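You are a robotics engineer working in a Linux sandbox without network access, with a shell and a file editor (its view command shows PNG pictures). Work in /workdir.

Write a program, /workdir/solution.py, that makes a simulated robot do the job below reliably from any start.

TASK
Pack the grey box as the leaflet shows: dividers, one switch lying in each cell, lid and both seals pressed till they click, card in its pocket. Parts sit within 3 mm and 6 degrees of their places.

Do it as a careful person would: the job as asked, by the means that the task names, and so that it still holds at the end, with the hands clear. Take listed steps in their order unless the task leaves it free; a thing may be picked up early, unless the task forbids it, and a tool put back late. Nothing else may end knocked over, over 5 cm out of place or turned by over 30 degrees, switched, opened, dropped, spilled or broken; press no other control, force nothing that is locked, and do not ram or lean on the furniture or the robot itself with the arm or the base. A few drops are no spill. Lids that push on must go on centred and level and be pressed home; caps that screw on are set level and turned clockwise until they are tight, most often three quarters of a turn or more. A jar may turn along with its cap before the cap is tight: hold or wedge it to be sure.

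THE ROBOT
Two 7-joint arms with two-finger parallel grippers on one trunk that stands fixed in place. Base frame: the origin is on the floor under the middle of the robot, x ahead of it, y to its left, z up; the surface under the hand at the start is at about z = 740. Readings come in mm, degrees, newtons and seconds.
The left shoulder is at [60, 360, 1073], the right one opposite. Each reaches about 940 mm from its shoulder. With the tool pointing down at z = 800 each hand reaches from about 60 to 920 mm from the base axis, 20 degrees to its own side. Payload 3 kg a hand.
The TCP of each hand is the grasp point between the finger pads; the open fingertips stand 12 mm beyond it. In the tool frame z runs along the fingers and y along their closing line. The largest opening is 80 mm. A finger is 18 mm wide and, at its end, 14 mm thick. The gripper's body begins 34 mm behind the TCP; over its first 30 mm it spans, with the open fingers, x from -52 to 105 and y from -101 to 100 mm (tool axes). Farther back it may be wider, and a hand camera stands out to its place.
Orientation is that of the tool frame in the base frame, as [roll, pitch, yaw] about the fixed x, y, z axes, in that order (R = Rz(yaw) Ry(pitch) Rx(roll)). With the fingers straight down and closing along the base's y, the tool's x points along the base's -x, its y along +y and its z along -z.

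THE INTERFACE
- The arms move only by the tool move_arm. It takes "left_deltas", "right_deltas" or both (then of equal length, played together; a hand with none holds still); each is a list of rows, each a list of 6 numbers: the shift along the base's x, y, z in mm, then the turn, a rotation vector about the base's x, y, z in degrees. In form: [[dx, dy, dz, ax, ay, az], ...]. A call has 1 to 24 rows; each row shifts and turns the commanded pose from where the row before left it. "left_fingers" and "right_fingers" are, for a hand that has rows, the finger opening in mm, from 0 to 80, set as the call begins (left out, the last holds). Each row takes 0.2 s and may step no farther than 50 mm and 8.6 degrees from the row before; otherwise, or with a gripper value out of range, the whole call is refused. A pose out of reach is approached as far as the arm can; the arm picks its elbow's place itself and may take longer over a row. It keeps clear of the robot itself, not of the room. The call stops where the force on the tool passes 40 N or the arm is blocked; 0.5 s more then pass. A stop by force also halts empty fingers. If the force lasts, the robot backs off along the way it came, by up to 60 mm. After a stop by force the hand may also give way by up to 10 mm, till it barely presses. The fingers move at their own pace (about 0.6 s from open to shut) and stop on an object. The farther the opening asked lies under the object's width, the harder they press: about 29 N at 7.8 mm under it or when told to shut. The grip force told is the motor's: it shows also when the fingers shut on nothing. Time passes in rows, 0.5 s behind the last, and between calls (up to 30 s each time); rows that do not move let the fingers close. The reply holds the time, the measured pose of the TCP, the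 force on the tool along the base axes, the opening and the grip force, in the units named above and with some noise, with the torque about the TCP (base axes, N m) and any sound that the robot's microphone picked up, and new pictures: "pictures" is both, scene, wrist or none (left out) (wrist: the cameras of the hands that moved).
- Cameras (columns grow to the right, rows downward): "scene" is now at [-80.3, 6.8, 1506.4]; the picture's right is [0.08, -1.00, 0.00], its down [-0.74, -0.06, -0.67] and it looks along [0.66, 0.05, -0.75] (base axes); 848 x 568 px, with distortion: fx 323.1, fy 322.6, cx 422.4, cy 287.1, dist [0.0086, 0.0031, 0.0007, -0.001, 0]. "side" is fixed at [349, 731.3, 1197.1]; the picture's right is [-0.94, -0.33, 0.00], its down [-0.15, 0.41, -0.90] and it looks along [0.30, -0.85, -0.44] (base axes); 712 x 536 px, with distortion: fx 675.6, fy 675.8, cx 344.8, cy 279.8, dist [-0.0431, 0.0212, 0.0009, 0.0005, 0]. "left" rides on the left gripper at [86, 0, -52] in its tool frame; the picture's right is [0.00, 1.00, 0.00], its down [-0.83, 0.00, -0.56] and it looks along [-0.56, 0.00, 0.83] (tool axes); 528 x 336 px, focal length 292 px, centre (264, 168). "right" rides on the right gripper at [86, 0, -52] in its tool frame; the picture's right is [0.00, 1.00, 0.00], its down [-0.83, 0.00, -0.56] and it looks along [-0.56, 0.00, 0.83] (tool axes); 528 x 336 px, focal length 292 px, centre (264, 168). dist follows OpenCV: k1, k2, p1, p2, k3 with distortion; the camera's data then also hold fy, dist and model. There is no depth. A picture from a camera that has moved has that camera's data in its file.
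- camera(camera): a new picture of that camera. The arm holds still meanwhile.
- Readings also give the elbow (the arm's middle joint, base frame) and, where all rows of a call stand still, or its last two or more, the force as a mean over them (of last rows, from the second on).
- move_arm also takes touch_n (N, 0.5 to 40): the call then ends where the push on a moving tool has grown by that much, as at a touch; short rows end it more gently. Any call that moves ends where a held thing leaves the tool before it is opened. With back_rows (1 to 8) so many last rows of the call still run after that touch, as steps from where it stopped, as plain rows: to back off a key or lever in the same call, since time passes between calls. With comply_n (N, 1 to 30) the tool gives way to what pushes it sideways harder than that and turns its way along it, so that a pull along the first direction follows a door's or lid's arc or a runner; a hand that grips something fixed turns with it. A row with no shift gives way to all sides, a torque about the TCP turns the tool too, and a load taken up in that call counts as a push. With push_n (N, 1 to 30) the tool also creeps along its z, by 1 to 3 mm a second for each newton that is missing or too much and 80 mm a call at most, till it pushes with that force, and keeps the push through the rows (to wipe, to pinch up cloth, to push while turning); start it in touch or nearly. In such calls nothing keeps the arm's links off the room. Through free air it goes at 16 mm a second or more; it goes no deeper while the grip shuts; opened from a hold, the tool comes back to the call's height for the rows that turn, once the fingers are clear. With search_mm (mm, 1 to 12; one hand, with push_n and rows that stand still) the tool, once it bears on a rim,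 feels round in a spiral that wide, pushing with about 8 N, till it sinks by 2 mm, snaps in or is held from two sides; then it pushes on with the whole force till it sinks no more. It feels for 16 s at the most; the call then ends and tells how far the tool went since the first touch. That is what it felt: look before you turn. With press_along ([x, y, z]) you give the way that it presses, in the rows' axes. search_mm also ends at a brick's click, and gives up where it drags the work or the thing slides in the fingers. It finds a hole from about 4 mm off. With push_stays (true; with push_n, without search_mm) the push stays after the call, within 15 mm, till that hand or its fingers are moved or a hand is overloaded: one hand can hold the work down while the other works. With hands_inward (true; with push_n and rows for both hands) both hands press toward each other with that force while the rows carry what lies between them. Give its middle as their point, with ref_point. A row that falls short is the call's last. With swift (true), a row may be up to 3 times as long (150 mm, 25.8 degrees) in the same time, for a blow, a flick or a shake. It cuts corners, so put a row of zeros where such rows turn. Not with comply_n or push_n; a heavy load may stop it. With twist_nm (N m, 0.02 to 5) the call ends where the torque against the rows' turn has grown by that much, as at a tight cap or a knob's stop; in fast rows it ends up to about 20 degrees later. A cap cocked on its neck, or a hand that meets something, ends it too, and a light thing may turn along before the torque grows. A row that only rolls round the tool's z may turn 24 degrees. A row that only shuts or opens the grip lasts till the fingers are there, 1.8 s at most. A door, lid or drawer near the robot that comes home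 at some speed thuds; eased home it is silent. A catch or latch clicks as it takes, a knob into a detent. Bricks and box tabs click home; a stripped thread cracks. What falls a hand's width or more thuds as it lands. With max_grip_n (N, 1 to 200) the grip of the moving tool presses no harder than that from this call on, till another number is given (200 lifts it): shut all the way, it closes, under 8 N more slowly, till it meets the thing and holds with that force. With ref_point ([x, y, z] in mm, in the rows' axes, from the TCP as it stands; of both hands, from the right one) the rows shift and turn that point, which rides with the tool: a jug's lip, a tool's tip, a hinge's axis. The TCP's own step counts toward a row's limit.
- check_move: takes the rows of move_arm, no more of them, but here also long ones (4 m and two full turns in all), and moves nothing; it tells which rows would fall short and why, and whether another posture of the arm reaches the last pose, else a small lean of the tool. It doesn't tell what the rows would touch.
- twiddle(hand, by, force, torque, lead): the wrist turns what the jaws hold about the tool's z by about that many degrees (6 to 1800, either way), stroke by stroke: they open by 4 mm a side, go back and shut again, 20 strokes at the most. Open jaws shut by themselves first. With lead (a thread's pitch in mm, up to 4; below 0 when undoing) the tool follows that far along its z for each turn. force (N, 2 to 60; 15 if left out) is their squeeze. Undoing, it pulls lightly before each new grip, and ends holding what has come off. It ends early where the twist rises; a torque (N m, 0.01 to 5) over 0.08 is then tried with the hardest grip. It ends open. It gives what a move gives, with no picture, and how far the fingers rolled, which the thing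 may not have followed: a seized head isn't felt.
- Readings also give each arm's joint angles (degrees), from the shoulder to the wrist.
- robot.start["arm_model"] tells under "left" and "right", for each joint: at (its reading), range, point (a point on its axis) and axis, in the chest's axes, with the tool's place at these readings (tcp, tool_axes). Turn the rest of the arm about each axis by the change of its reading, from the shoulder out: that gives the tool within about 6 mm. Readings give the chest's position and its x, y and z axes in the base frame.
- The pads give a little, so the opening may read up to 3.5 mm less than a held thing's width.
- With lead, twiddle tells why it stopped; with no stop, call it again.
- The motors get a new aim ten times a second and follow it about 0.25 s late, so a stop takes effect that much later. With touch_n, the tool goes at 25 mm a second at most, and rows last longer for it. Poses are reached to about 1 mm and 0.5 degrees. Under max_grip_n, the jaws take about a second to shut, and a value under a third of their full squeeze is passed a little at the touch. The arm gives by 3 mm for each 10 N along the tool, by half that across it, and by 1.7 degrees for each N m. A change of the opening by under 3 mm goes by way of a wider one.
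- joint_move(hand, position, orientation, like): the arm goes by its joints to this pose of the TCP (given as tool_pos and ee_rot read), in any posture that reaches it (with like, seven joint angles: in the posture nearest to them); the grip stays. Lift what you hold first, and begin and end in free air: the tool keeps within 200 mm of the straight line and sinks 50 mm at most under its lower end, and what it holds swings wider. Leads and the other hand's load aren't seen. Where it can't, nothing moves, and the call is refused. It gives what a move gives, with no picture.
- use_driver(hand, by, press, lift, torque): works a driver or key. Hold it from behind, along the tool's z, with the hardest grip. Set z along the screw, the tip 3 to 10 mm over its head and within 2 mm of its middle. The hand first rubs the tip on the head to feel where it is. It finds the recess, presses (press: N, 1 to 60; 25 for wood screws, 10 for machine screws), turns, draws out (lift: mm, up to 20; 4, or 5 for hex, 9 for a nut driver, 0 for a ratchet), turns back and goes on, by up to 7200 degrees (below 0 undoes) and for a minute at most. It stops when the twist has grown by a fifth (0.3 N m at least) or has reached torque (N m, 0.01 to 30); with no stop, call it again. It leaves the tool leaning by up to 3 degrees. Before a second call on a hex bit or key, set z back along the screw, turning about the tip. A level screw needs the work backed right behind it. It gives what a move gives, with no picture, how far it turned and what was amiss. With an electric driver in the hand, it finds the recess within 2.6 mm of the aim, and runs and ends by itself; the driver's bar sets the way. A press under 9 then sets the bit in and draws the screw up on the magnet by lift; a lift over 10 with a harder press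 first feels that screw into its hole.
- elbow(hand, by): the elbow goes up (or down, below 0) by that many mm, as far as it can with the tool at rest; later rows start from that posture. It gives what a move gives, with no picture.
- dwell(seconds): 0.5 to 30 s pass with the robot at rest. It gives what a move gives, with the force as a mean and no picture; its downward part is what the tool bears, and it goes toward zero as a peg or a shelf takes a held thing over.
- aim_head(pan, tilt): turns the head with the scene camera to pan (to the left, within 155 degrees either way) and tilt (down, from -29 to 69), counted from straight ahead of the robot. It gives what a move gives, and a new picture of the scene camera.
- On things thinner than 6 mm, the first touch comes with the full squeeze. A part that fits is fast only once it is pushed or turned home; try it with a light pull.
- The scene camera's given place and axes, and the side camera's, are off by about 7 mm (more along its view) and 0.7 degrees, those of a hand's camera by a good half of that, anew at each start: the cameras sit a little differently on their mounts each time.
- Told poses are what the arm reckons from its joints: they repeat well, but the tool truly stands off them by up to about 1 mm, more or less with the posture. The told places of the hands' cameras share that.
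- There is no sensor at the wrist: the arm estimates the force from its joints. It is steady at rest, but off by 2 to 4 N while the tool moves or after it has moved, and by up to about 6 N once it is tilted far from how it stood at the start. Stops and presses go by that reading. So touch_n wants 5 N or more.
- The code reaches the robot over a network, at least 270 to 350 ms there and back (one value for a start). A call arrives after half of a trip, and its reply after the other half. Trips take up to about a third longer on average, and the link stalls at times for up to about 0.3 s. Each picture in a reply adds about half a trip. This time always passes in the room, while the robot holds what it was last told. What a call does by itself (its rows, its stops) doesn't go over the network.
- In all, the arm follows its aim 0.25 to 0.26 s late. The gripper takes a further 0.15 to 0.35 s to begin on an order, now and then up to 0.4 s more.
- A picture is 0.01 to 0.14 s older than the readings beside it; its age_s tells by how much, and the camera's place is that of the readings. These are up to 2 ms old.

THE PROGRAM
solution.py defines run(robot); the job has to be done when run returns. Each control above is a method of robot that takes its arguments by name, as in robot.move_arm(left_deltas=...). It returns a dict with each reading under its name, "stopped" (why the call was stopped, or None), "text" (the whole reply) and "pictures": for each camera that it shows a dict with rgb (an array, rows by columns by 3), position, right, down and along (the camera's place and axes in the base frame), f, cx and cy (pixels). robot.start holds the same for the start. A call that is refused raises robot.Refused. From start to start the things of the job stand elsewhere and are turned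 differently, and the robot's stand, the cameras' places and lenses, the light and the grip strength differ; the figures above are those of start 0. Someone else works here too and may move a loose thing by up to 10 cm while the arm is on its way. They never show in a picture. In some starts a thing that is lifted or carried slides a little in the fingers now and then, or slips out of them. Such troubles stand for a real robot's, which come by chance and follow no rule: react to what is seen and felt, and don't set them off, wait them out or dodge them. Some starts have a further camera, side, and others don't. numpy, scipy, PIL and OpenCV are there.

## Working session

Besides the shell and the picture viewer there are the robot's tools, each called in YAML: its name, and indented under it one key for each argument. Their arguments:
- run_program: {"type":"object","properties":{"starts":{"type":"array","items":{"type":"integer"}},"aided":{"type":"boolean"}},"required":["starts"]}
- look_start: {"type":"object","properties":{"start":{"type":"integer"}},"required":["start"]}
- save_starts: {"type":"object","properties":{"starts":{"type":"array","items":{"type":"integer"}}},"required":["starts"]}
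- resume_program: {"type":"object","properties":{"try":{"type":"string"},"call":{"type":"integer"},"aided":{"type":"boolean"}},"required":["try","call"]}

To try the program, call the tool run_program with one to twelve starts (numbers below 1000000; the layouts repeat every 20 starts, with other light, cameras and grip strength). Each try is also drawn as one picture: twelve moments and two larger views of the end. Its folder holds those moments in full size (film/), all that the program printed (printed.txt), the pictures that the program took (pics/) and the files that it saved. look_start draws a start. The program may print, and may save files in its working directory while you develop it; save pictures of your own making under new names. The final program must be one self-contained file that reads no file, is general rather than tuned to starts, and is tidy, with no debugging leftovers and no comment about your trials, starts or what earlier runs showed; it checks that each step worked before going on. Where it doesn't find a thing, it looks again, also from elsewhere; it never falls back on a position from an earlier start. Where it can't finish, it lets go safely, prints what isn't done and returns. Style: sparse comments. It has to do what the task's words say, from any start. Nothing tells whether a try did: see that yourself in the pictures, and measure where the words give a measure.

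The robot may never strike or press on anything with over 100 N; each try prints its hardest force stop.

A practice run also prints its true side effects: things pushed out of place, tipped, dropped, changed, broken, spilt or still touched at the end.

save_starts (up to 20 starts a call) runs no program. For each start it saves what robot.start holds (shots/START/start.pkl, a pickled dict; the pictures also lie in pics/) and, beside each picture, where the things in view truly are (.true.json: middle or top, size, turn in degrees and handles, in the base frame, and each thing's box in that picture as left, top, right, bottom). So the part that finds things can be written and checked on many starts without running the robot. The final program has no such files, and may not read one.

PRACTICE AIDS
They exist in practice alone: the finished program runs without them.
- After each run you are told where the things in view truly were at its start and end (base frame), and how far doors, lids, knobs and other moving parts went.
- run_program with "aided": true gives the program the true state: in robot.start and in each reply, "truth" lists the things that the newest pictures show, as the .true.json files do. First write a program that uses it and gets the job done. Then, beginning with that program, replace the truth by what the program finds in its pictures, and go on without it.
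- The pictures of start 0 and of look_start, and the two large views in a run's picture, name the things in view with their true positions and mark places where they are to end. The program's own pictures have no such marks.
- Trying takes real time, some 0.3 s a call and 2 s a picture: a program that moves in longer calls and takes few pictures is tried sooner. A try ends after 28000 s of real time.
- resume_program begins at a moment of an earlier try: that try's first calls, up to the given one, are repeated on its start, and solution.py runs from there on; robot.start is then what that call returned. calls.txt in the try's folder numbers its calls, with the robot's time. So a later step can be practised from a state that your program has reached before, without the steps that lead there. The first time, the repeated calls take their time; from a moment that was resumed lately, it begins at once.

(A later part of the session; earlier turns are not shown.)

```bash
cd /workdir; cat src/f_bench.py src/g_plan.py
```

```text
# ---------------------------------------------------------------- what lies where

MARGINS = {0: 40, 1: 6, 2: 4, 4: 3, 8: 1}
TOUCHING = sum(MARGINS.values())


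@cache
def hand_points(opening=0):
    """Points on the gripper's body, the camera and, given their opening, the fingers."""
    underside = list(itertools.product((-7, 7), range(-84, 85, 12), [-34]))
    points = np.vstack([hand_shape(opening).point, underside])
    return points if opening else points[points[:, 2] < -30]


class Bench:
    """The box, the parts and the free table, as the hands' cameras have seen them."""

    CORNER, SIZE = np.array([100, -620]), np.array([1000, 1240])
    UNSEEN, HIDDEN, TAKEN, FREE = range(4)

    def __init__(self, arms):
        self.arms, self.parts = arms, []
        self.box = self.rack = self.measured_by = None
        self.ground = np.float32(np.dstack(np.meshgrid(*map(np.arange, self.SIZE))) + self.CORNER)
        self.sights = np.zeros(self.ground.shape[:2], np.uint8)

    def loose(self, kind):
        return [part for part in self.parts if part.kind is kind and not part.slot]

    def bodies(self, *but):
        """The shapes and poses of all that is known, but for the given parts or shapes."""
        known = [(part.shape, self.box @ part.place if part.slot else part.pose) for part in self.parts if part not in but]
        return known + [(shape, pose) for shape, pose in ((BOX, self.box), (RACK, self.rack))
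                        if pose is not None and shape not in but]

    def shell(self):
        """The box with its dividers and lid as one shape, and all that may hide it."""
        fixed = [part for part in self.parts if part.slot and part.shape in (SHORT, LONG, LID)]
        return joined(BOX, [(part.shape, part.place) for part in fixed]), self.bodies(BOX, *fixed)

    def over_box(self, part):
        return bool(np.all(abs(apply(inv(self.box), part.middle)[:2]) < (105, 70)))

    def other(self, arm):
        return self.arms[arm is self.arms[0]]

    def route(self, arm, goal, height=90):
        """The lowest way to the goal on which the hand and its load keep well above everything."""
        crowding, points = self.crowding(arm.load), hand_points(80)
        if arm.load:
            points = np.vstack([hand_points(arm.load.width), apply(inv(arm.load.grasp), arm.load.kind.footprint)])
        for level in np.arange(height, max(320, height + 1), 25):
            way = arm.way(goal, level)
            if all(crowding(apply(raised(pose, -10), points)) < 1 for pose in arm.path(*way[:2], 20)):
                break
        return way

    def park(self, arm):
        place = upright(500, 560 * arm.sign, TABLE + 270)
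        if norm(step_between(arm.aim, place)) > 5:
            arm.go(*arm.way(place, 260))
            if abs(arm.joints[2]) > 35:
                arm.unwind()

    def use(self, arm):
        self.park(self.other(arm))
        if abs(arm.joints[2]) > 70 and not arm.load:
            self.park(arm)

    def overlook(self, arm, x, y, height=300, heading=0.0):
        """A picture from above that has the given point of the table near its middle."""
        self.use(arm)
        pose = shift(x, y, TABLE + height - 52) @ turn(z=heading * arm.sign) @ shift(86 - 0.55 * height) @ DOWN
        crowding = self.crowding(arm.load)
        for _ in range(40):
            if arm.strain(pose) + crowding(apply(pose, hand_points(80))) < 8:
                break
            out = (pose[:3, 3] - arm.shoulder)[:2]
            pose = shift(*unit(out) * 15 * np.sign(400 - norm(out))) @ pose
        return arm.look(*self.route(arm, pose, height - 52), fingers=None if arm.load else 80)

    def circle(self, x, y):
        """Three pictures of a place from different sides."""
        arm = self.arms[int(y < 0)]
        return [self.overlook(arm, x, y, 190, heading) for heading in (0, -75, -150)]

    def spot(self, view, shape, near, radius, blinds):
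        """The fits of all upright things of this shape that the view shows, best first."""
        found = []
        spread = (shape.radius / 20 + 1,) * 2 + (shape.radius / 25, 0.5, 0.5, 4)
        for score, pose in search(view, shape, np.eye(4), near, radius, blinds):
            if score > 0.35:
                ways = (pose, pose @ turn(z=180)) if shape.solids[0] is BOX.solids[0] else (pose,)
                fit = max((Fit([view], shape, way, spread, blinds) for way in ways), key=lambda f: f.evidence)
                found.append((fit.support + score / 2, fit))
        return [fit for merit, fit in sorted(found, key=lambda entry: -entry[0]) if merit > 1.08]

    def find_box(self, arm):
        for x, y in ((610, -50), (520, -50), (720, -50), (600, 150), (600, -250)):
            view = self.overlook(arm, x, y, 380)
            fits = self.spot(view, self.shell()[0], (x, y), 300, [(arm.load.shape, arm.load.pose)] if arm.load else [])
            if fits:
                self.box = shift(*view.onto(fits[0].pose[:3, 3], TABLE)) @ turn(z=yaw_of(fits[0].pose))
                return
        raise Trouble('the box was not found')

    def measure_box(self, arm):
        """A picture of the whole box. Each arm has to measure for itself, since the two differ by a little."""
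        for _ in range(2):
            view = self.overlook(arm, *self.box[:2, 3], 190)
            if self.track_box([view]):
                self.measured_by = arm
                return view
            self.find_box(arm)
        raise Trouble('the box could not be measured')

    def calibrate(self, arm):
        self.use(arm)
        views, fits = [], []
        for heading, height in ((0, 120), (-75, 140), (-150, 130), (-110, 120), (-35, 140), (40, 130)):
            pose = upright(*self.box[:2, 3], TABLE + height, heading * arm.sign)
            while arm.strain(pose) > 9 and pose[0, 3] > 400:
                pose = shift(-10, 5 * arm.sign) @ pose
            views.append(arm.look(*arm.way(pose, 120), fingers=80))
            rough = Fit(views[-1:], BOX, self.box, (9, 9, 7, 0.4, 0.4, 1.5))
            fits.append(Fit(views[-1:], BOX, rough.pose, (3, 3, 3, 0.5, 0.5, 0.5)))
            note('calib', fits[-1].support, six_of(fits[-1].pose), fit=fits[-1])  # dev
            if fits[-1].support < 0.65:
                views, fits = [], []
                self.find_box(arm)
            if len(fits) == 3:
                self.box, self.measured_by = calibrate(arm, views, fits), arm
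                note('mount', six_of(inv(MOUNT) @ arm.mount), six_of(self.box))  # dev
                return views
        raise Trouble('the box could not be measured')

    def survey(self):
        self.find_box(self.arms[1])
        views = []
        for arm in self.arms[::-1]:
            views += self.calibrate(arm)
            x, y = self.box[:2, 3] + (0, 20 + 160 * arm.sign)
            views += [self.overlook(arm, x + ahead, y) for ahead in (110, -30, -170)]
        self.find_rack(views)
        for view in views:
            for kind in (BOX_LID, DOOR_SWITCH, PUSH_SEAL):
                self.discover(view, kind)
        for view in views:
            self.chart(view)

    def discover(self, view, kind):
        """Adds the upright parts of this kind that the view shows and that are not yet known."""
        for fit in self.spot(view, kind.shape, *view.field, self.bodies()):
            part = Part(kind, fit.pose)
            if all(norm(part.middle - other.middle) > kind.shape.radius for other in self.loose(kind)):
                note('found', kind.name, fit.support, six_of(fit.pose), fit=fit)  # dev
                self.parts.append(part)

    def find_rack(self, views):
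        """The dividers stand in a row behind the card."""
        fits = []
        for view in views:
            for near in view.blobs('pink', TABLE + 30):
                for _, pose in search(view, CARD, shift(z=3), near, 25)[:1]:
                    fits += [Fit([view], FULL_RACK, raised(pose, -3) @ turn(z=yaw), (4, 4, 1, 0.5, 0.5, 4), self.bodies())
                             for yaw in (0, 180)]
        best = max(fits, key=lambda fit: fit.evidence, default=None)
        note('rack', [(round(f.support, 2), f.count) for f in fits])  # dev
        if best and best.support > 0.6:
            self.rack = shift(*best.pose[:2, 3], TABLE) @ turn(z=yaw_of(best.pose))
            kinds = {kind.shape: kind for kind in (KANBAN, SHORT_DIVIDER, LONG_DIVIDER)}
            self.parts += [Part(kinds[shape], self.rack @ shift(0, behind, 3)) for shape, behind in RACK_ROWS]

    def seek(self, kind, last=None):
        """Finds one more part of this kind. Looks about its last pose first and then all over the table."""
        count = len(self.loose(kind))
        near = apply(self.box if last is None else last, kind.shape.middle)[:2]
        places = self.box[:2, 3] + np.array(list(itertools.product((-160, 20), (-300, -100, 100, 300))))
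        for place in [near, *places[np.argsort(norm(places - near))]]:
            views = self.circle(*place)
            if norm(place - self.box[:2, 3]) < 130 and not self.track_box(views) and kind is not BOX_LID:
                self.measure_box(views[0].arm)
            if kind.racked and self.rack is None:
                self.find_rack(views)
            merit, fit = 1, last is not None and Fit(views, kind.shape, last, (4, 4, 2, 3, 3, 5), self.bodies())
            if not fit or fit.support < 0.74 or fit.count < 80:
                merit, fit = locate(views, kind.shape, place, 110 + kind.shape.radius, self.bodies(), self.cluttered)
            if merit > 0.8 and len(self.loose(kind)) == count:
                note('located', kind.name, merit, fit.support, six_of(fit.pose), fit=fit)  # dev
                pose = right_way_up(views, fit.pose) if kind is KANBAN and 20 < tilt_of(fit.pose) < 160 else fit.pose
                self.parts.append(Part(kind, kind.tidied(pose, self.box)))
            for view in views:
                if len(self.loose(kind)) == count:
                    self.discover(view, kind)
            for part in self.loose(kind)[count:]:
                around = norm(self.ground - part.middle[:2]) < kind.shape.radius + 30
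                self.sights[around & (self.sights == self.TAKEN)] = self.UNSEEN
                for view in views:
                    self.chart(view)
                return part
        raise Trouble(f'a {kind.name} is missing')

    def chart(self, view):
        """Notes where the view shows bare table, the yellow tape included."""
        pixels = view.project(np.insert(self.ground, 2, TABLE, axis=2))
        shown = ~view.covered([view.fingers])
        shown, known, blue, yellow = (sample(np.uint8(mask & shown), pixels, how=cv2.INTER_NEAREST) for mask in (
            shown, view.covered(self.bodies()), view.paints['blue'] > 0.5, view.paints['yellow'] > 0.5))
        tape = yellow & ~known & cv2.morphologyEx(blue | known, cv2.MORPH_CLOSE, np.ones((25, 25)))
        free = cv2.morphologyEx(blue | tape, cv2.MORPH_CLOSE, np.ones((9, 9)))
        sights = np.select([free > 0, known > 0, shown > 0], [self.FREE, self.HIDDEN, self.TAKEN], self.UNSEEN)
        self.sights = np.maximum(self.sights, np.uint8(sights))

    def cells(self, points):
        column, row = np.moveaxis(np.int32(np.clip(points[..., :2] - self.CORNER + 0.5, 0, self.SIZE - 1)), -1, 0)
        return row, column

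    def patches(self, *sights):
        """Where the table looks so, leaving out specks."""
        return cv2.morphologyEx(np.uint8(np.isin(self.sights, sights)), cv2.MORPH_OPEN, np.ones((13, 13))) > 0

    def cluttered(self, points):
        return self.patches(self.TAKEN)[self.cells(points)]

    def surroundings(self, clutter):
        """The heights of all that is not known or free: a sloping leaflet at the back, clutter, and a kerb in front."""
        free = self.patches(self.FREE)
        if not free.any():
            return np.zeros_like(self.sights)
        x, middle = self.ground[..., 0], abs(self.ground[:, 0, 1] - self.box[1, 3]) < 150
        edge, foot = np.median(x[0, free[middle].argmax(1)]), np.max(x * free, axis=1)
        foot = np.maximum(foot, np.median(foot[middle]) - 50)[:, None]
        things = np.where(x < edge + 10, 3, clutter) * (self.patches(self.UNSEEN, self.TAKEN) & (x < foot - 2))
        return np.uint8(np.maximum(np.clip(1.75 * (x - foot), 0, 255), things))

    def heights(self, but=None, clutter=45):
        heights = self.surroundings(clutter)
        solids = [apply(pose, solid.corners) for shape, pose in self.bodies(but) for solid in shape.solids]
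        for corners in sorted(solids, key=lambda c: c[:, 2].max()):
            fill(heights, corners[:, :2] - self.CORNER, corners[:, 2].max() - TABLE)
        return heights

    def crowding(self, but=None):
        """Gives a function that adds up a cost for each of the margins round things that some points break.

        Clutter of unknown height is kept away from, but counts as touched only low down.
        """
        likely, sure = self.heights(but), self.heights(but, clutter=10)
        layers = np.dstack([cv2.dilate(likely, cv2.getStructuringElement(cv2.MORPH_ELLIPSE, (2 * margin + 1,) * 2))
                            if margin else sure for margin in MARGINS])

        def cost(points):
            depths = np.max(layers[self.cells(points)] + (TABLE - points[:, 2:]), axis=0)
            return ramp(depths, -1.5, 0) @ list(MARGINS.values()) + max(depths[0], 0)

        return cost

    def clearings(self, part):
        """Points near the box where there may be room to set the part down."""
        room = cv2.distanceTransform(np.uint8(self.heights(part) == 0), cv2.DIST_L2, 5)
        points = self.ground[::25, ::25][room[::25, ::25] > part.kind.footprint[:, 1].max() + 18]
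        return points[np.argsort(norm(points - self.box[:2, 3] + (80, 0)))[:80]]

    def track(self, views, part):
        """Measures a part anew; tells whether it is still about where it was. A packed part may be hidden."""
        pose = self.box @ part.place if part.slot else part.pose
        play, lean = 0.5 if part.slot and part.kind.racked else 4, 3 if part.kind is KANBAN else 0.3
        frame = shift(*apply(pose, part.shape.middle * (1, 1, 0))) @ turn(z=yaw_of(pose))
        fit = Fit(views, part.shape, pose, (play, play, 0.6, lean, 0.3, 0.75 * play), self.bodies(part), frame)
        note('track', part.kind.name, fit.support, fit.count, fit.x, fit=fit)  # dev
        part.pose = fit.pose if fit.support > 0.62 else pose
        return fit.support > 0.62 or bool(part.slot) and fit.count < 40

    def track_box(self, views, play=3.0):
        shell, blinds = self.shell()
        fit = Fit(views, shell, self.box, (play, play, 0.7, 0.15, 0.15, play / 3), blinds)
        note('box', play, fit.support, fit.count, fit.x, fit=fit)  # dev
        if fit.support > 0.6:
            self.box = levelled(fit.pose, (0, 0, 40))
        if views[0].arm is not self.measured_by:
            self.measured_by = None
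        return fit.support > 0.6


# ---------------------------------------------------------------- choosing a hand, a hold and a way

# goal is where the part is brought: a place in the box, or else a pose. hold is the other hand's in a handover.
Move = namedtuple('Move', 'cost how goal hold', defaults=[None])
Plan = namedtuple('Plan', 'cost arm hold move', defaults=[None])
AWKWARD, DETOUR, HANDOVER, SHUFFLE = 12, 2, 15, 45


def cheapest(options):
    return sorted((option for option in options if option.cost < np.inf), key=lambda option: option.cost)


def gap_between(first, second):
    """How near two hands come to each other as they reach for the same part and leave it."""
    gaps = []
    for a, b in ((first, second), (second, first)):
        swept = np.vstack([hand_points(b.width + b.room) - (0, 0, back) for back in (0, 15, 45)])
        gaps.append(hand_shape(a.width).clearance(apply(inv(a.grasp) @ b.grasp, swept)).min())
    return min(gaps)


class Planner:
    """Weighs the ways to bring a part to a slot: straight, by way of the table, or by way of the other hand."""

    def __init__(self, bench, part, slot, crowding):
        self.bench, self.part, self.kind, self.slot, self.crowding = bench, part, part.kind, slot, crowding
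        self.known_stops = {}

    def effort(self, arm, tool, opening=0):
        cost = arm.strain(tool) + (180 - tilt_of(tool)) / 12
        crowding = self.crowding(apply(tool, hand_points(opening))) if cost < np.inf else 0
        return cost + crowding if crowding < TOUCHING + 3 else np.inf

    def taking(self, arm, hold, pose):
        return hold.cost + self.effort(arm, pose @ hold.tip @ hold.grasp, hold.width + hold.room)

    def takings(self, holds):
        return cheapest(Plan(self.taking(arm, hold, self.part.pose) + 2 * self.part.tried.count(id(hold)), arm, hold)
                        for hold in holds for arm in self.bench.arms)

    def packings(self, arm, hold):
        return cheapest(Move(self.effort(arm, self.bench.box @ place @ hold.grasp), 'pack', place)
                        for place in self.slot.places)

    @cached_property
    def stopovers(self):
        """Upright poses on the table, each with the cost of packing the part from there."""
        lasts = [plan for arm in self.bench.arms for plan in cheapest(
            Plan(move.cost + hold.cost, arm, hold, move) for hold in self.kind.grasps for move in self.packings(arm, hold))[:2]]
        stops = []
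        for (x, y), yaw in itertools.product(self.bench.clearings(self.part), range(0, 360, 30)):
            pose = shift(x, y, TABLE) @ turn(z=yaw + yaw_of(self.bench.box))
            cost = min((last.move.cost + self.taking(last.arm, last.hold, pose) for last in lasts), default=np.inf)
            cost += self.crowding(apply(raised(pose, 2), self.kind.footprint)) + norm((x, y) - self.part.middle[:2]) / 300
            stops.append(Move(cost + DETOUR, 'set down', pose))
        return [stop for stop in cheapest(stops) if stop.cost < 40]

    def stops(self, arm, hold):
        key = arm, hold.grasp.tobytes()
        if key not in self.known_stops:
            best = []
            for stop in self.stopovers if self.kind.stands and tilt_of(hold.grasp) > 128 else ():
                if best and stop.cost + 1 > best[0].cost:
                    break
                effort = self.effort(arm, stop.goal @ hold.grasp, hold.width + 10)
                best = cheapest(best + [stop._replace(cost=stop.cost + effort)])[:1]
            self.known_stops[key] = best
        return self.known_stops[key]

    def meeting(self, arm, hold, second):
        """The cost and the pose at which both hands reach the part, each from its own side."""
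        mine, theirs = hold.grasp[:3, 2], second.grasp[:3, 2]
        way = np.eye(4)
        way[:3, :3] = Rotation.align_vectors([(0, 0, -1), (0, -arm.sign, 0)], [
            unit(mine + theirs - 0.1 * hold.grasp[:3, 0]), unit(mine - theirs)])[0].as_matrix()
        poses = [shift(x, 0, TABLE + 160) @ turn(z=yaw) @ way @ shift(*-self.part.shape.middle)
                 for x in (500, 580) for yaw in (0, 20, -20, 40, -40, 60, -60)]
        costs = [self.effort(arm, pose @ hold.grasp) + self.effort(self.bench.other(arm), pose @ second.grasp) for pose in poses]
        return min(costs), poses[np.argmin(costs)]

    def handovers(self, arm, hold):
        taker, moves = self.bench.other(arm), []
        for second in self.kind.holds:
            if tilt_of(second.grasp) < 128 or second.room < 10 or hold.grasp[:3, 2] @ second.grasp[:3, 2] > 0.3:
                continue
            gap = gap_between(hold, second)
            if gap > 3:
                cost, pose = self.meeting(arm, hold, second)
                cost += HANDOVER + second.cost + 10 * ramp(gap, 12, 3)
                ends = self.packings(taker, second) if self.kind.fits(second.grasp) else self.stops(taker, second)
                moves += [Move(cost + end.cost, 'hand over', pose, second) for end in ends[:1]]
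        return moves

    def shuffles(self, arm, hold):
        """Ways to lay the part, tilted as it is, where there is more room."""
        part = self.part
        centred = shift(*-part.middle[:2], -apply(part.pose, part.shape.corners)[:, 2].min()) @ part.pose
        poses = [shift(x, y, TABLE) @ turn(z=yaw) @ centred for x, y in self.bench.clearings(part) for yaw in range(0, 360, 45)]
        return [Move(SHUFFLE + self.effort(arm, raised(pose, 4) @ hold.grasp, 80)
                     + 2 * self.crowding(apply(raised(pose, 2), part.shape.point)), 'set down', pose) for pose in poses]

    def moves(self, arm, hold, may_pack):
        """What a hand can do with the part in this hold, cheapest first."""
        moves = self.packings(arm, hold) if may_pack and self.kind.fits(hold.grasp) else []
        yield from (move for move in moves if move.cost < AWKWARD)
        moves = [move for move in moves if move.cost >= AWKWARD] + self.stops(arm, hold) + self.shuffles(arm, hold)
        yield from cheapest(moves + (self.handovers(arm, hold) if may_pack else []))[:12]

    @cached_property
    def direct(self):
        return cheapest(plan._replace(cost=plan.cost + move.cost, move=move) for plan in self.takings(self.kind.grasps)
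                        for move in self.packings(plan.arm, plan.hold)[:1])

    def plans(self):
        """Ways to take the part, cheapest first, each with the move that would follow."""
        yield from (plan for plan in self.direct[:6] if plan.cost < AWKWARD)
        plans = [plan for plan in self.direct if plan.cost >= AWKWARD]
        for rank, plan in enumerate(self.takings(self.kind.holds)[:40]):
            moves = (self.stops(plan.arm, plan.hold) + (self.shuffles(plan.arm, plan.hold) if rank < 2 else [])
                     + (self.handovers(plan.arm, plan.hold) if rank < 12 and tilt_of(self.part.pose) > 20 else []))
            plans += [plan._replace(cost=plan.cost + move.cost, move=move) for move in cheapest(moves)[:1]]
        yield from cheapest(plans)[:20]
```

```bash
cd /workdir; cat src/c_vision.py; cat dev/logger.py dev/restore.py dev/ed.py
```

```text
# ---------------------------------------------------------------- seeing

def ramp(values, zero, one):
    return np.clip((values - zero) / (one - zero), 0, 1)


def paints_of(rgb):
    """How much each pixel looks like each paint, from 0 to 1."""
    rgb = cv2.GaussianBlur(rgb, (0, 0), 0.7)
    logs = np.log(rgb + 8)
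    green, blue = logs[..., 1] - logs[..., 0], logs[..., 2] - logs[..., 0]
    light = rgb.mean(2)
    table = ramp(blue, 0.3, 0.45) * ramp(blue - green, -0.08, 0)
    bright = (table > 0.9) & (light > 0.5 * np.median(light))
    shade = light / (cv2.medianBlur(np.uint8(light), 81) + 1.0)
    light /= np.median(light[bright] if bright.mean() > 0.05 else light)
    plain = ramp(abs(blue), 0.42, 0.27) * ramp(abs(green), 0.3, 0.2)
    return {'blue': table * ramp(light, 0.35, 0.5),
            'black': ramp(light, 0.6, 0.4) * np.float32(0.7 + 0.3 * ramp(shade, 0.8, 0.5)),
            'white': plain * ramp(light, 0.6, 1.1),
            'pale': plain * ramp(light, 0.6, 1.1),
            'grey': plain * ramp(light, 0.2, 0.35) * ramp(light, 1.7, 1.3),
            'yellow': ramp(blue - green, -0.25, -0.45) * ramp(abs(green + 0.25), 0.35, 0.25),
            'red': ramp(green, -0.35, -0.55) * ramp(blue, -0.3, -0.5) * ramp(blue - green, -0.5, -0.3),
            'pink': ramp(green, -0.12, -0.27) * ramp(blue - green, -0.06, 0.03) * ramp(blue, -0.75, -0.55)}


def sample(image, pixels, outside=0.0, how=cv2.INTER_LINEAR):
    return cv2.remap(image, pixels.astype(np.float32), None, how, borderValue=outside)


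class View:
    """A picture of a hand's camera."""

    def __init__(self, arm, picture):
        self.arm, self.opening = arm, arm.opening
        self.focal, self.centre = picture['f'], np.array([picture['cx'], picture['cy']]) - 0.5
        axes = Rotation.from_matrix(np.c_[picture['right'], picture['down'], picture['along']]).as_matrix()
        self.tool = arm.pose.copy()
        self.tool[:3, :3] = axes @ MOUNT[:3, :3].T
        rgb = picture['rgb'].astype(np.float32)
        self.size = np.array(rgb.shape[1::-1])
        self.colours = cv2.GaussianBlur(cv2.cvtColor(rgb, cv2.COLOR_RGB2YCrCb), (0, 0), 0.6)
        self.paints = paints_of(rgb)
        pinkness = cv2.GaussianBlur(rgb @ np.float32([0.5, -1, 0.5]), (0, 0), 0.8).clip(0)
        self.unprinted = np.dstack([cv2.morphologyEx(pinkness, cv2.MORPH_CLOSE, np.ones((9, 9)))] * 3)
        self.fingers = (finger_shape(self.opening), self.tool)

    @property
    def camera(self):
        return self.tool @ self.arm.mount

    @property
    def eye(self):
        return self.camera[:3, 3]

    @property
    def field(self):
        """The middle and the radius of the patch of table that the picture shows well."""
        return self.onto(apply(self.camera, (0, 0, 100)), TABLE), 1.1 * (self.eye[2] - TABLE)

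    def lens(self, points):
        return points[..., :2] / np.maximum(points[..., 2:], 1) * self.focal + self.centre

    def project(self, points):
        return self.lens(apply(inv(self.camera), points))

    def onto(self, points, height):
        """Where the lines of sight through the points meet a level plane."""
        rays = points - self.eye
        return self.eye + rays * (height - self.eye[2]) / np.minimum(rays[..., 2:], -1)

    def blobs(self, paint, height):
        """Where the largest patches of a paint would be, were they at this height."""
        _, _, stats, middles = cv2.connectedComponentsWithStats(np.uint8(self.paints[paint] > 0.5))
        rays = [np.r_[middles[k] - self.centre, self.focal] for k in np.argsort(-stats[:, 4])[1:4] if stats[k, 4] > 60]
        return [self.onto(apply(self.camera, ray), height) for ray in rays]

    def shows(self, points, border=4):
        pixels = self.project(points)
        return ((pixels > border) & (pixels < self.size - border)).all(-1)

    def covered(self, bodies, grow=7):
        mask = np.zeros(self.size[::-1], np.uint8)
        for shape, pose in bodies:
            for solid in shape.solids:
                fill(mask, self.project(apply(pose, solid.corners)), 1)
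        return cv2.dilate(mask, np.ones((grow, grow))) > 0


def fill(image, points, value):
    cv2.fillConvexPoly(image, cv2.convexHull(np.int32(np.clip(points, -4000, 4000) * 8)), value, shift=3)


def matches(view, shape, poses, radius, blinds):
    """Slides the painted outline of a shape over the picture. Gives (score, pose) for the best places."""
    middle = apply(poses[0], shape.middle)
    cell = max(shape.radius / 22, radius / 150)
    outlines = []
    for pose in poses:
        solids = sorted(shape.solids, key=lambda s: -norm(apply(pose, s.corners.mean(0)) - view.eye))
        outlines.append([(s.paint, (view.onto(apply(pose, s.corners), middle[2]) - middle)[:, :2] / cell) for s in solids])
    half = min(int(max(abs(points).max() for outline in outlines for _, points in outline)), 60) + 5
    span = int(radius / cell) + 1
    ticks = np.arange(-half - span, half + span + 1) * cell
    pixels = view.project(middle + np.dstack([*np.meshgrid(ticks, ticks), np.zeros((len(ticks),) * 2)]))
    hidden = view.covered([view.fingers, *blinds], 3)
    names = sorted({s.paint for s in shape.solids})
    seen = [sample(np.where(hidden, 0.3, view.paints[name]), pixels, 0.3) for name in names]
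    scores = []
    for outline in outlines:
        labels = np.zeros((2 * half + 1,) * 2, np.uint8)
        for paint, points in outline:
            fill(labels, points + half, names.index(paint) + 1)
        around = cv2.dilate(labels, np.ones((7, 7))) > 0
        score = 0
        for label, image in enumerate(seen, 1):
            inside, outside = labels == label, around & (labels != label)
            weights = np.float32(inside / max(inside.sum(), 1) - outside / max(outside.sum(), 1))
            score = score + cv2.matchTemplate(image, weights, cv2.TM_CCORR) / len(names)
        scores.append(score)
    best, which = np.max(scores, 0), np.argmax(scores, 0)
    found = []
    while len(found) < 14 and best.max() > 0.25:
        row, column = np.unravel_index(best.argmax(), best.shape)
        found.append((best.max(), shift((column - span) * cell, (row - span) * cell) @ poses[which[row, column]]))
        cv2.circle(best, (int(column), int(row)), int(shape.radius / cell), 0, -1)
    return found


def search(view, shape, rest, near, radius, blinds=()):
    """Places within radius of near where the picture looks like the shape, resting on the table as given."""
    def turned(place, step):
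        spin = [0] if shape is SEAL and abs(rest[2, 2]) > 0.99 else np.arange(0, 360, step)
        centred = shift(*-apply(rest, shape.middle)[:2]) @ rest
        return [shift(place[0], place[1], view.arm.table) @ turn(z=yaw) @ centred for yaw in spin]

    found = []
    for _, rough in matches(view, shape, turned(near, 15), radius, blinds):
        found += matches(view, shape, turned(apply(rough, shape.middle), 5), shape.radius / 3, blinds)[:1]
    return sorted(found, key=lambda entry: -entry[0])


class Outline:
    """The samples on a shape's edges that show in a view."""

    def __init__(self, view, shape, pose, blinds):
        index = shape.edges_from(apply(inv(pose), view.eye))
        index = index[view.shows(apply(pose, shape.point[index]))]
        for blind, place in blinds:
            local = inv(place)
            index = index[blind.hides(apply(local @ pose, shape.point[index]), apply(local, view.eye), 0.8) <= 0]
        self.view, self.points = view, shape.point[index]
        self.image = view.unprinted if shape is CARD else view.colours
        self.pixels = view.project(apply(pose, self.points))
        along = view.project(apply(pose, self.points + 0.1 * shape.tangent[index])) - self.pixels
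        self.along = along / np.maximum(norm(along), 1e-9)[:, None]
        self.across = self.along[:, ::-1] * (1, -1)

    def drift(self, in_camera):
        """How far the edges would move, in pixels, were the shape at this pose in the camera's frame."""
        return np.sum((self.view.lens(apply(in_camera, self.points)) - self.pixels) * self.across, 1)

    def colours(self, steps):
        lines = self.pixels[:, None] + self.across[:, None] * steps[:, None]
        return sum(sample(self.image, np.clip(lines + self.along[:, None] * k, 2, self.view.size - 3),
                          how=cv2.INTER_CUBIC) for k in (-1, 0, 1)) / 3


class Fit:
    """Moves a shape until its edges lie on those in the views.

    spread is how far the pose may be off, as shifts and turns in the axes of frame.
    support is the share of the shape's visible edges that the pictures bear out.
    """

    def __init__(self, views, shape, pose, spread, blinds=(), frame=None, on_fingers=False):
        self.shape = shape
        self.sights = [(view, blinds if on_fingers else [view.fingers, *blinds]) for view in views]
        frame = shift(*apply(pose, shape.middle)) if frame is None else frame
        self.moved = lambda x: frame @ nudge(x) @ inv(frame) @ pose
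        self.spread, self.x = np.array(spread, float), np.zeros(6)
        self.pose, self.support = pose, 0.0
        dice = np.random.default_rng(0)
        for scale in (1, 0.25, 0, 0, 0):
            if not self.trace():
                return
            self.x += self.leap(dice, scale) if scale else self.polish()
            self.pose = self.moved(self.x)
        if self.trace():
            self.snap()
            self.support = float(np.mean(self.weight * ramp(abs(self.offset), 1.6, 0.8)))

    @property
    def evidence(self):
        return self.count * (self.support - 0.35)

    def trace(self):
        outlines = [Outline(view, self.shape, self.pose, blinds) for view, blinds in self.sights]
        self.outlines = [outline for outline in outlines if len(outline.points)]
        self.count = sum(len(outline.points) for outline in outlines)
        if self.count < 12:
            return False
        poses = [self.moved(self.x + step) for step in np.eye(6) * 0.01]
        self.rates = np.hstack([[o.drift(inv(o.view.camera) @ pose) for pose in poses] for o in self.outlines]).T / 0.01
        return True

    def profiles(self, reach):
        """The contrast across each edge in half-pixel steps, and the same with only its peaks left."""
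        steps = np.arange(-2 * reach - 1, 2 * reach + 2) / 2
        colours = np.vstack([outline.colours(steps) for outline in self.outlines])
        contrast = norm(colours[:, 2:] - colours[:, :-2])
        peaks = (contrast >= np.roll(contrast, 1, 1)) & (contrast > np.roll(contrast, -1, 1))
        peaks[:, [0, -1]] = False
        return steps[1:-1], contrast, contrast * peaks

    def leap(self, dice, scale):
        """The best of many random steps, narrowed down in rounds."""
        reach = int(np.clip(1.5 * scale * np.max(abs(self.rates) @ self.spread), 4, 60))
        peaks = ramp(self.profiles(reach)[2], 3, 14)
        ranges = 3 * np.linalg.svd(self.rates * self.spread, compute_uv=False) / np.sqrt(self.count)
        best = np.zeros((12, 6))
        for width in scale * np.array([1, 0.4, 0.15]):
            tries = np.vstack([best, np.repeat(best, 120, 0) + dice.uniform(-1.5, 1.5, (1440, 6)) * self.spread * width])
            blur = max(1.2, 1.3 * np.max((np.cumprod(ranges * width) / 1000) ** (1 / np.arange(1, 7))))
            strength = np.minimum(gaussian_filter1d(peaks, blur, axis=1) * blur * 2.5, 1)
            columns = np.clip(np.int32(2 * (tries @ self.rates.T + reach) + 0.5), 0, 4 * reach)
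            score = strength[np.arange(self.count), columns].mean(1)
            best = tries[np.argsort(0.004 * norm((self.x + tries) / self.spread) ** 2 - score)[:12]]
        return best[0]

    def snap(self):
        steps, contrast, peaks = self.profiles(3)
        best = np.clip(np.argmax(np.minimum(peaks, 14) * np.exp(-steps ** 2 / 4), 1), 1, len(steps) - 2)
        before, at, after = (contrast[np.arange(self.count), best + k] for k in (-1, 0, 1))
        self.offset = steps[best] + np.clip((before - after) / np.minimum(before - 2 * at + after, -1e-6), -1, 1) / 4
        self.weight = ramp(peaks[np.arange(self.count), best], 2.5, 7)

    def polish(self):
        self.snap()
        step = np.zeros(6)
        for _ in range(4):
            trust = self.weight / (1 + ((self.offset - self.rates @ step) / 0.5) ** 2) * min(2, 150 / self.count)
            weighted = self.rates.T * trust
            step = np.linalg.solve(weighted @ self.rates + np.diag(self.spread ** -2),
                                   weighted @ self.offset - self.x / self.spread ** 2)
        return step

    def misses(self, mount, pose):
        """How far the matched edges would be off, in pixels, with this camera mount and this pose."""
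        drift = np.concatenate([o.drift(inv(o.view.tool @ mount) @ pose) for o in self.outlines])
        return self.weight * (drift - self.offset)


def calibrate(arm, views, fits):
    """Finds how the camera sits on the hand from views of the box and the fingers. Gives the box's pose."""
    start = shift(*fits[0].pose[:2, 3], TABLE) @ turn(z=yaw_of(fits[0].pose))

    def misses(x, marks):
        spread = (3, 3, 6, 0.5, 0.5, 0.5, 50, 50, 1 if marks else 0.1, 0.01, 0.01, 50)
        mount = MOUNT @ nudge(x[:6])
        return np.concatenate([fit.misses(mount, start @ nudge(x[6:])) for fit in fits] + [x / spread]
                              + [m.misses(mount, view.tool) for m, view in zip(marks, views) if m.support > 0.6])

    x = least_squares(misses, np.zeros(12), loss='soft_l1', args=([],)).x
    arm.mount = MOUNT @ nudge(x[:6])
    marks = [Fit([v], finger_marks(v.opening), v.tool, (0.7, 0.7, 3, 0.1, 0.1, 0.1), on_fingers=True) for v in views]
    note('marks', [(round(m.support, 2), m.x[:3]) for m in marks])  # dev
    for loss in ('soft_l1', 'cauchy'):
        x = least_squares(misses, x, loss=loss, args=(marks,)).x
    arm.mount, arm.table = MOUNT @ nudge(x[:6]), TABLE + x[8]
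    return start @ shift(*x[6:9]) @ turn(z=x[11])


def right_way_up(views, pose):
    """The card's pose with the barcode, which looks the same all along its height, near the foot."""
    def roughness(way):
        pixels = [view.project(apply(way, band)) for view in views]
        return sum(sample(view.colours, seen)[..., 0].std(1).mean() for view, seen in zip(views, pixels))

    band = np.array([[(x, 0, z) for z in np.arange(9, 18)] for x in np.arange(-26, 27)])
    return min(pose, pose @ shift(z=50) @ turn(y=180), key=roughness)


def votes(view, paints, voxels, bodies, clutter):
    """For each paint and voxel, how much the view speaks for (up to 1) or against (down to -2) a thing there."""
    rays = np.dstack([*np.meshgrid(*map(np.arange, view.size)), np.full(view.size[::-1], view.focal)]) - (*view.centre, 0)
    ground = view.onto(apply(view.camera, rays), TABLE)
    cover = np.zeros(view.size[::-1], np.float32)
    for shape, pose in [view.fingers, *bodies]:
        mask = view.covered([(shape, pose)])
        behind = shape.hides(apply(inv(pose), ground[mask]), apply(inv(pose), view.eye), 0.5)
        cover[mask] = np.maximum(cover[mask], behind * (view.eye[2] - TABLE))
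    alike = view.covered([(shape, pose) for shape, pose in bodies if shape.solids[0].paint in paints]) | clutter(ground)
    pixels = view.project(voxels).reshape(len(voxels), -1, 2)
    shown = voxels[..., 2] > TABLE - 2 + sample(cover, pixels, 1000, cv2.INTER_NEAREST).reshape(voxels.shape[:3])
    shaded = 0.9 * view.paints['grey'] * (paints[-1] in ('white', 'pale'))
    total = np.minimum(shaded + sum(view.paints[paint] for paint in paints), 1)
    maps = [np.minimum(3 * (0.4 * view.paints[paint] + 0.6 * total) - 2, np.float32(~alike)) for paint in paints]
    return np.array([sample(image, pixels).reshape(shown.shape) * shown for image in maps]) - 0.1 * ~shown


def evolve(score, turns, middles, spread, dice):
    """Improves many poses by random steps that shrink. Gives the best that differ, each with its score."""
    for count, scale in zip(np.geomspace(300, 40, 24).astype(int), np.geomspace(0.3, 0.015, 24)):
        best = np.repeat(np.argsort(-score(turns, middles))[:count], 30)
        steps = dice.normal(size=(len(best), 6)) * spread * scale * np.tile(np.linspace(0, 1, 30), count)[:, None]
        turns, middles = Rotation.from_rotvec(steps[:, 3:]).as_matrix() @ turns[best], middles[best] + steps[:, :3]
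        best = score(turns, middles).reshape(count, 30).argmax(1) + 30 * np.arange(count)
        turns, middles = turns[best], middles[best]
    found, scores = [], score(turns, middles)
    for k in np.argsort(-scores):
        pose = shift(*middles[k])
        pose[:3, :3] = turns[k]
        if scores[k] > 0 and all(norm(step_between(pose, other)) > 10 for _, other in found):
            found.append((scores[k], pose))
    return found[:8]


def locate(views, shape, near, radius, bodies, clutter):
    """Looks for a shape that may lie any way up, also on or against other things. Gives a merit and a fit."""
    cell = max(1.8, shape.radius / 35)
    corner = np.array([near[0] - radius, near[1] - radius, TABLE - cell])
    size = np.int32(np.array([2 * radius, 2 * radius, 70 + shape.radius / 2]) / cell)
    voxels = corner + cell * np.moveaxis(np.indices(size), 0, -1)
    dice = np.random.default_rng(0)
    points, paints = shape.filling(dice, 120)
    names, layer = np.unique(paints, return_inverse=True)
    field = np.mean([votes(view, names, voxels, bodies, clutter) for view in views], axis=0)
    field[:, [0, -1]] = field[:, :, [0, -1]] = field[..., [0, -1]] = -1
    odds = field.max(0).clip(0).ravel() ** 4
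    if not odds.any():
        return 0, None

    def score(turns, middles):
        index = np.int32((middles[:, None] + (points - shape.middle) @ turns.swapaxes(1, 2) - corner) / cell + 0.5)
        return field[(layer, *np.moveaxis(index.clip(0, size - 1), -1, 0))].mean(1)

    def checked(bonus, centred):
        fit = Fit(views, shape, centred @ shift(*-shape.middle), (2, 2, 2, 6, 6, 6), bodies)
        fit = Fit(views, shape, fit.pose, (1, 1, 1, 3, 3, 3), bodies)
        return fit.support + bonus, fit

    rests = shape.rests()
    lying = Rotation.from_euler('z', dice.uniform(0, 7, (20000, 1))).as_matrix() @ dice.choice(rests, 20000)
    found = []
    for turns, tilts in ((lying, 0), (Rotation.from_quat(dice.normal(size=(30000, 4))).as_matrix(), 1)):
        middles = dice.choice(voxels.reshape(-1, 3), len(turns), p=odds / odds.sum())
        middles -= np.einsum('nij,nj->ni', turns, dice.choice(points, len(turns)) - shape.middle)
        guesses = evolve(score, turns, middles, [shape.radius / 2.5] * 3 + [tilts, tilts, 1], dice)
        found += [checked(rating / 2 - 0.1 * tilts, pose) for rating, pose in guesses]
    merit, fit = max(found, key=lambda entry: entry[0], default=(0, None))
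    if fit:
        found += [checked(merit - fit.support, fit.pose @ shift(*shape.middle) @ turn(*half)) for half in 180 * np.eye(3)]
    note('locate', [(round(float(m), 2), round(f.support, 2), f.count) for m, f in sorted(found, key=lambda e: -e[0])[:4]])  # dev
    return max(found, key=lambda entry: entry[0], default=(0, None))


# ---- development only
import pickle, time, traceback
np.set_printoptions(precision=2, suppress=True, linewidth=220)
LOG = []; FITS = []; NOTES = []
def note(*a, fit=None):
    NOTES.append(f'{len(LOG) - 1} ' + ' '.join(f'{x:.2f}' if isinstance(x, (float, np.floating)) else str(x) for x in a))
    if fit is not None:
        name = [k for k, v in globals().items() if v is fit.shape] or ['BOX'] * (a[0] == 'box')
        for view, _ in fit.sights: FITS.append((view.call, name[0] if name else None, fit.pose, view.arm.mount, NOTES[-1]))
_vinit = View.__init__
def _vi(self, arm, picture):
    _vinit(self, arm, picture); self.call = len(LOG) - 1
View.__init__ = _vi
STATES = {}; _P = []
_pinit = Packer.__init__
def _pi(self, robot): _pinit(self, robot); _P.append(self)
Packer.__init__ = _pi
def _name(x): return [k for k, v in globals().items() if v is x and k.isupper()][0]
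def _index(L, x): return next((i for i, y in enumerate(L) if y is x), None)
def _snapshot():
    if _P:
        P = _P[0]; b = P.bench
        STATES[len(LOG) - 1] = dict(box=b.box, rack=b.rack, arms=[(a.mount, a.table, a.aim) for a in P.arms], loads=[_index(b.parts, a.load) for a in P.arms], part=_index(b.parts, P.part), slot=_index(LEAFLET, P.slot),
            parts=[(_name(p.kind), _index(LEAFLET, p.slot), {k: v for k, v in vars(p).items() if k not in ('kind', 'shape', 'slot', 'tried')}) for p in b.parts])
class Logged:
    def __init__(self, robot):
        self._r = robot; self.start = robot.start; self.Refused = robot.Refused
        self._keep('start', {}, robot.start)
    def _keep(self, name, kw, out):
        o = dict(out)
        o['pictures'] = {k: {**v, 'rgb': cv2.imencode('.png', v['rgb'])[1]} for k, v in (out.get('pictures') or {}).items()}
        LOG.append((name, kw, o))
        extra = {k: v for k, v in out.items() if (k not in self.start or k == 'heard') and k != 'truth' and 'mean force' not in k and 'joints allow' not in k and 'stopped in' not in k and 'so far' not in k}
        if name != 'check_move' and (extra or out.get('stopped')): note('   !!', (out.get('stopped') or '').replace('the force on the tool changed by as much as was asked; the commanded pose now lies on the row\'s line, as far along as the tool got', 'touch'), extra or '')
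    def __getattr__(self, name):
        def call(**kw):
            _snapshot()
            out = getattr(self._r, name)(**kw); self._keep(name, kw, out); return out
        return call
class _Enough(BaseException): pass
_run = _full_run = run
def run(robot):
    t = time.process_time()
    try:
        _run(Logged(robot))
    except _Enough:
        pass
    except Exception:
        print(traceback.format_exc()[-700:])
    finally:
        _snapshot(); pickle.dump((STATES, _P and cv2.imencode('.png', _P[0].bench.sights)[1]), open('states.pkl', 'wb'))
        pickle.dump((LOG, FITS), open('log.pkl', 'wb')); open('notes.txt', 'w').write('\n'.join(NOTES) + '\n')
        print('; '.join(n[:60] for n in NOTES if 'TROUBLE' in n).replace('TROUBLE ', '')[:500])
        print('cpu %.0f s, calls %d' % (time.process_time() - t, len(LOG)))


def restore(P, d, call):
    S, free = pickle.load(open(f'/workdir/runs/{d}/states.pkl', 'rb')); s = S[call]; b = P.bench; b.box = s['box']; b.rack = s.get('rack')
    b.sights = cv2.imdecode(free, 0) if free.shape != (620, 500) else cv2.resize(np.uint8(free), (1000, 1240), interpolation=cv2.INTER_NEAREST)
    for a, t in zip(P.arms, s['arms']): a.mount, a.table, a.aim = t
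    def part(k, slot, v):
        p = Part(globals()[k], None); vars(p).update(v); p.slot = None if slot is None else LEAFLET[slot]; return p
    if 'parts' not in s:
        s['parts'] = [(k, None, v) for k, v in s['loose']] + [(k, [i for i, l in enumerate(LEAFLET) if norm(l.places[0][:3, 3] - v['place'][:3, 3]) < 1][0], v) for k, v in s['packed']]
        if s['shell'] == 'CLOSED_BOX': s['parts'].append(('BOX_LID', 9, dict(place=LEAFLET[9].places[0], pose=b.box @ LEAFLET[9].places[0])))
    b.parts = [part(*x) for x in s['parts']]
    for a, i in zip(P.arms, s['loads']): a.load = None if i is None else b.parts[i]
    if any(a.load for a in P.arms) and 'part' in s: P.part, P.slot = b.parts[s['part']], LEAFLET[s['slot']]
    b.survey = lambda: None
    return P
def _run(robot): experiment(restore(Packer(robot), *RESUME))
import re
def sub(f,a,b):
    p='/workdir/src/'+f; s=open(p).read(); assert s.count(a)==1,(f,a,s.count(a)); open(p,'w').write(s.replace(a,b))
def redef(f,name,text):
    """replace a def/class (any indent) by text"""
    p='/workdir/src/'+f; L=open(p).read().split('\n')
    I=[i for i,l in enumerate(L) if re.match(r'\s*(def|class) '+name+r'\b',l)]; assert len(I)==1,(name,I)
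    i=I[0]; ind=len(L[i])-len(L[i].lstrip()); j=i+1
    while j<len(L) and (not L[j].strip() or len(L[j])-len(L[j].lstrip())>ind): j+=1
    while not L[j-1].strip(): j-=1
    new=text.strip('\n').split('\n') if text.strip() else []
    if not new:
        while not L[i-1].strip(): i-=1
    open(p,'w').write('\n'.join(L[:i]+new+L[j:]))
```

```bash
cd /workdir; cat dev/x6.py; cat dev/kick.py; cat dev/score.py; ls runs | tail -20; nproc
```

```text
RESUME = ('033_start16', 172)
def _snapshot(): pass
def experiment(P):
    a = P.arms[0]; b = P.bench; part = a.load; a.load = None; b.measured_by = a; a.aim = a.pose
    a.grip(10.5); a.go(a.aim @ shift(z=-16), raised(a.aim, 50), pace=10); b.measure_box(a); grasp = DOOR_SWITCH.grasps[0].grasp
    def see(cell, pose):
        v = a.look(); shell, blinds = b.shell()
        f = Fit([v], shell, b.box, (0.3, 3, 0.1, 0.05, 0.05, 1.5), blinds, shift(*a.pose[:3, 3]) @ turn(z=yaw_of(b.box))); b.box = f.pose
        return apply(inv(b.box @ cell), a.pose[:3, 3])[1] - pose[1, 3]
    for row in (1, -1):
        for up in (0, 2):
            for rock in (4, 7, 10):
                out = []; cell = shift(0, 28.25 * row, 4); pose = rocked(rock, -2.4, 0) @ raised(grasp, up); mid = 4.8 - 0.6 * row - 0.5 * rock
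                for side in (-1, 1, -1, 1):
                    goal = b.box @ cell @ shift(y=mid + 3.5 * side) @ pose
                    a.go(goal, pace=10, rest=1) if a.aim[2, 3] < 780 else (a.go(raised(goal, 40), fingers=20), a.grip(7.4), a.go(goal, pace=10, rest=1))
                    a.go(fingers=8.2); y1 = see(cell, pose); out.append(f'{y1:.1f}({a.opening})')
                    a.go(raised(a.aim, 40), pace=15)
                print(row, up, rock, f'{mid:.1f}', *out)
from off import *
rows=[]
for p in sorted(sum([glob.glob(f'/workdir/runs/{a}*') for a in sys.argv[1:]],[])):
    LOG,FITS=pickle.load(open(p+'/log.pkl','rb')); S=pickle.load(open(p+'/states.pkl','rb'))[0]
    for n in open(p+'/notes.txt'):
        if 'DONE switch' not in n: continue
        i=int(n.split()[0]); r=max(j for j in range(i) if any(l is not None for l in S[j]['loads']))+1  # last reply before release
        s=S[r-1]; k=[j for j,l in enumerate(s['loads']) if l is not None][0]; part=s['parts'][s['loads'][k]][2]
        def arm(j): R_=R(); R_.start=LOG[j][2]; return Arm(R_,('left','right')[k])
        a=arm(r); before=[f[2] for f in FITS if f[0]<r and f[1]=='BOX' and ' 3.00' in f[4]][-1]
        F=[f for f in FITS if f[0]==i]; B=[f[2] for f in F if f[1]=='BOX'][0]; W=[f[2] for f in F if f[1]=='SWITCH'][0]
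        fin=six_of(inv(B)@W); mv=six_of(inv(before)@B); c=np.array([round(fin[0]/64.33)*64.33,np.sign(fin[1])*28.25])
        tip=apply(inv(before)@a.pose,[(x,y,12) for x in(-9,9) for y in(-22,22)]); wall=c[1]-26.75
        sw=lambda j:np.array([t['centre'] for t in LOG[j][2].get('truth',[]) if 'finished' in t['name'] and norm(t['centre']-a.pose[:3,3])>30]).reshape(-1,3)
        j0,j1=sw(r),sw(r+1); jolt=abs(j0-j1).max(initial=0) if len(j0)==len(j1) else -1
        rows.append([int(p.split('start')[1]),r,k,np.sign(c[1]),tip[:,1].min()-wall,tip[:,2].max(),six_of(inv(before)@s['box'])[1],mv[1]+np.radians(mv[5])*c[0],jolt,*(fin[:2]-c),fin[5],arm(r+1).opening,LOG[r+1][2]['time_s']-LOG[r][2]['time_s']])
rows=np.array(rows); np.set_printoptions(precision=1)
print('start call arm row | clearance tipz closeup-dy | boxmove jolt | final x y yaw | open dt'); print(rows[np.argsort(rows[:,4])])
print(rows.mean(0),rows.std(0))
# score.py runprefix : end state (aided runs), moved things and slides from the logged truth
from off import *
def P(t): return shift(*t['centre'])@turn(z=t['yaw'])
for p in sorted(glob.glob(f'/workdir/runs/{sys.argv[1]}*')):
    LOG=pickle.load(open(p+'/log.pkl','rb'))[0]; T=[o.get('truth') for n,k,o in LOG]; print('==',p.split('/')[-1],len(LOG),'calls')
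    N=open(p+'/notes.txt').read().split('\n'); print('  done',sum('DONE' in n for n in N),'clicks',sum('DONE' in n and 'True' in n for n in N),'detours',sum('PLAN' in n and 'False' in n for n in N))
    for tr in T[::-1]:
        sw=[t for t in tr or [] if 'finished' in t['name']]; bx=[t for t in tr or [] if 'grey' in t['name']]
        if len(sw)==6 and bx:
            B=P(bx[0])@shift(y=6); e=np.array([six_of(inv(B)@P(t))[[0,1,5]].tolist()+[t['tilt']] for t in sw]); e[:,0]=wrap(e[:,0],64.33); e[:,1]-=np.sign(e[:,1])*28.25
            print('  switches x',e[:,0].round(1),'y',e[:,1].round(1),'yaw',e[:,2].round(),'tilt',e[:,3].max()); break
    for side in ('left','right'):
        last=None
        for i,(n,k,o) in enumerate(LOG):
            if not o.get('truth') or f'{side}_opening' not in o: continue
            if o[f'{side}_grip_force']>10 and o[f'{side}_opening']>0.3:
                r=R(); r.start=o; a=Arm(r,side); t=min(o['truth'],key=lambda t:norm(t['centre']-a.pose[:3,3])); rel=np.r_[apply(inv(a.pose),t['centre']),t.get('tilt',0)-norm(lean_of(a.pose))]
                if last is not None and last[0]==t['name'] and (norm((rel-last[1])[:3])>1.9 or abs(rel[3]-last[1][3])>2.5): print('  slide',i,t['name'],(rel-last[1]).round(1),'z',round(a.pose[2,3]-740),[x for x in k if 'deltas' not in x])
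                last=(t['name'],rel)
            else: last=None
030_start17
030_start18
030_start19
031_start10
031_start11
031_start12
031_start13
031_start14
031_start15
031_start17
031_start9
032_start10
033_start0
033_start15
033_start16
033_start18
034_start16
035_start16
036_start16
037_start16
2
```

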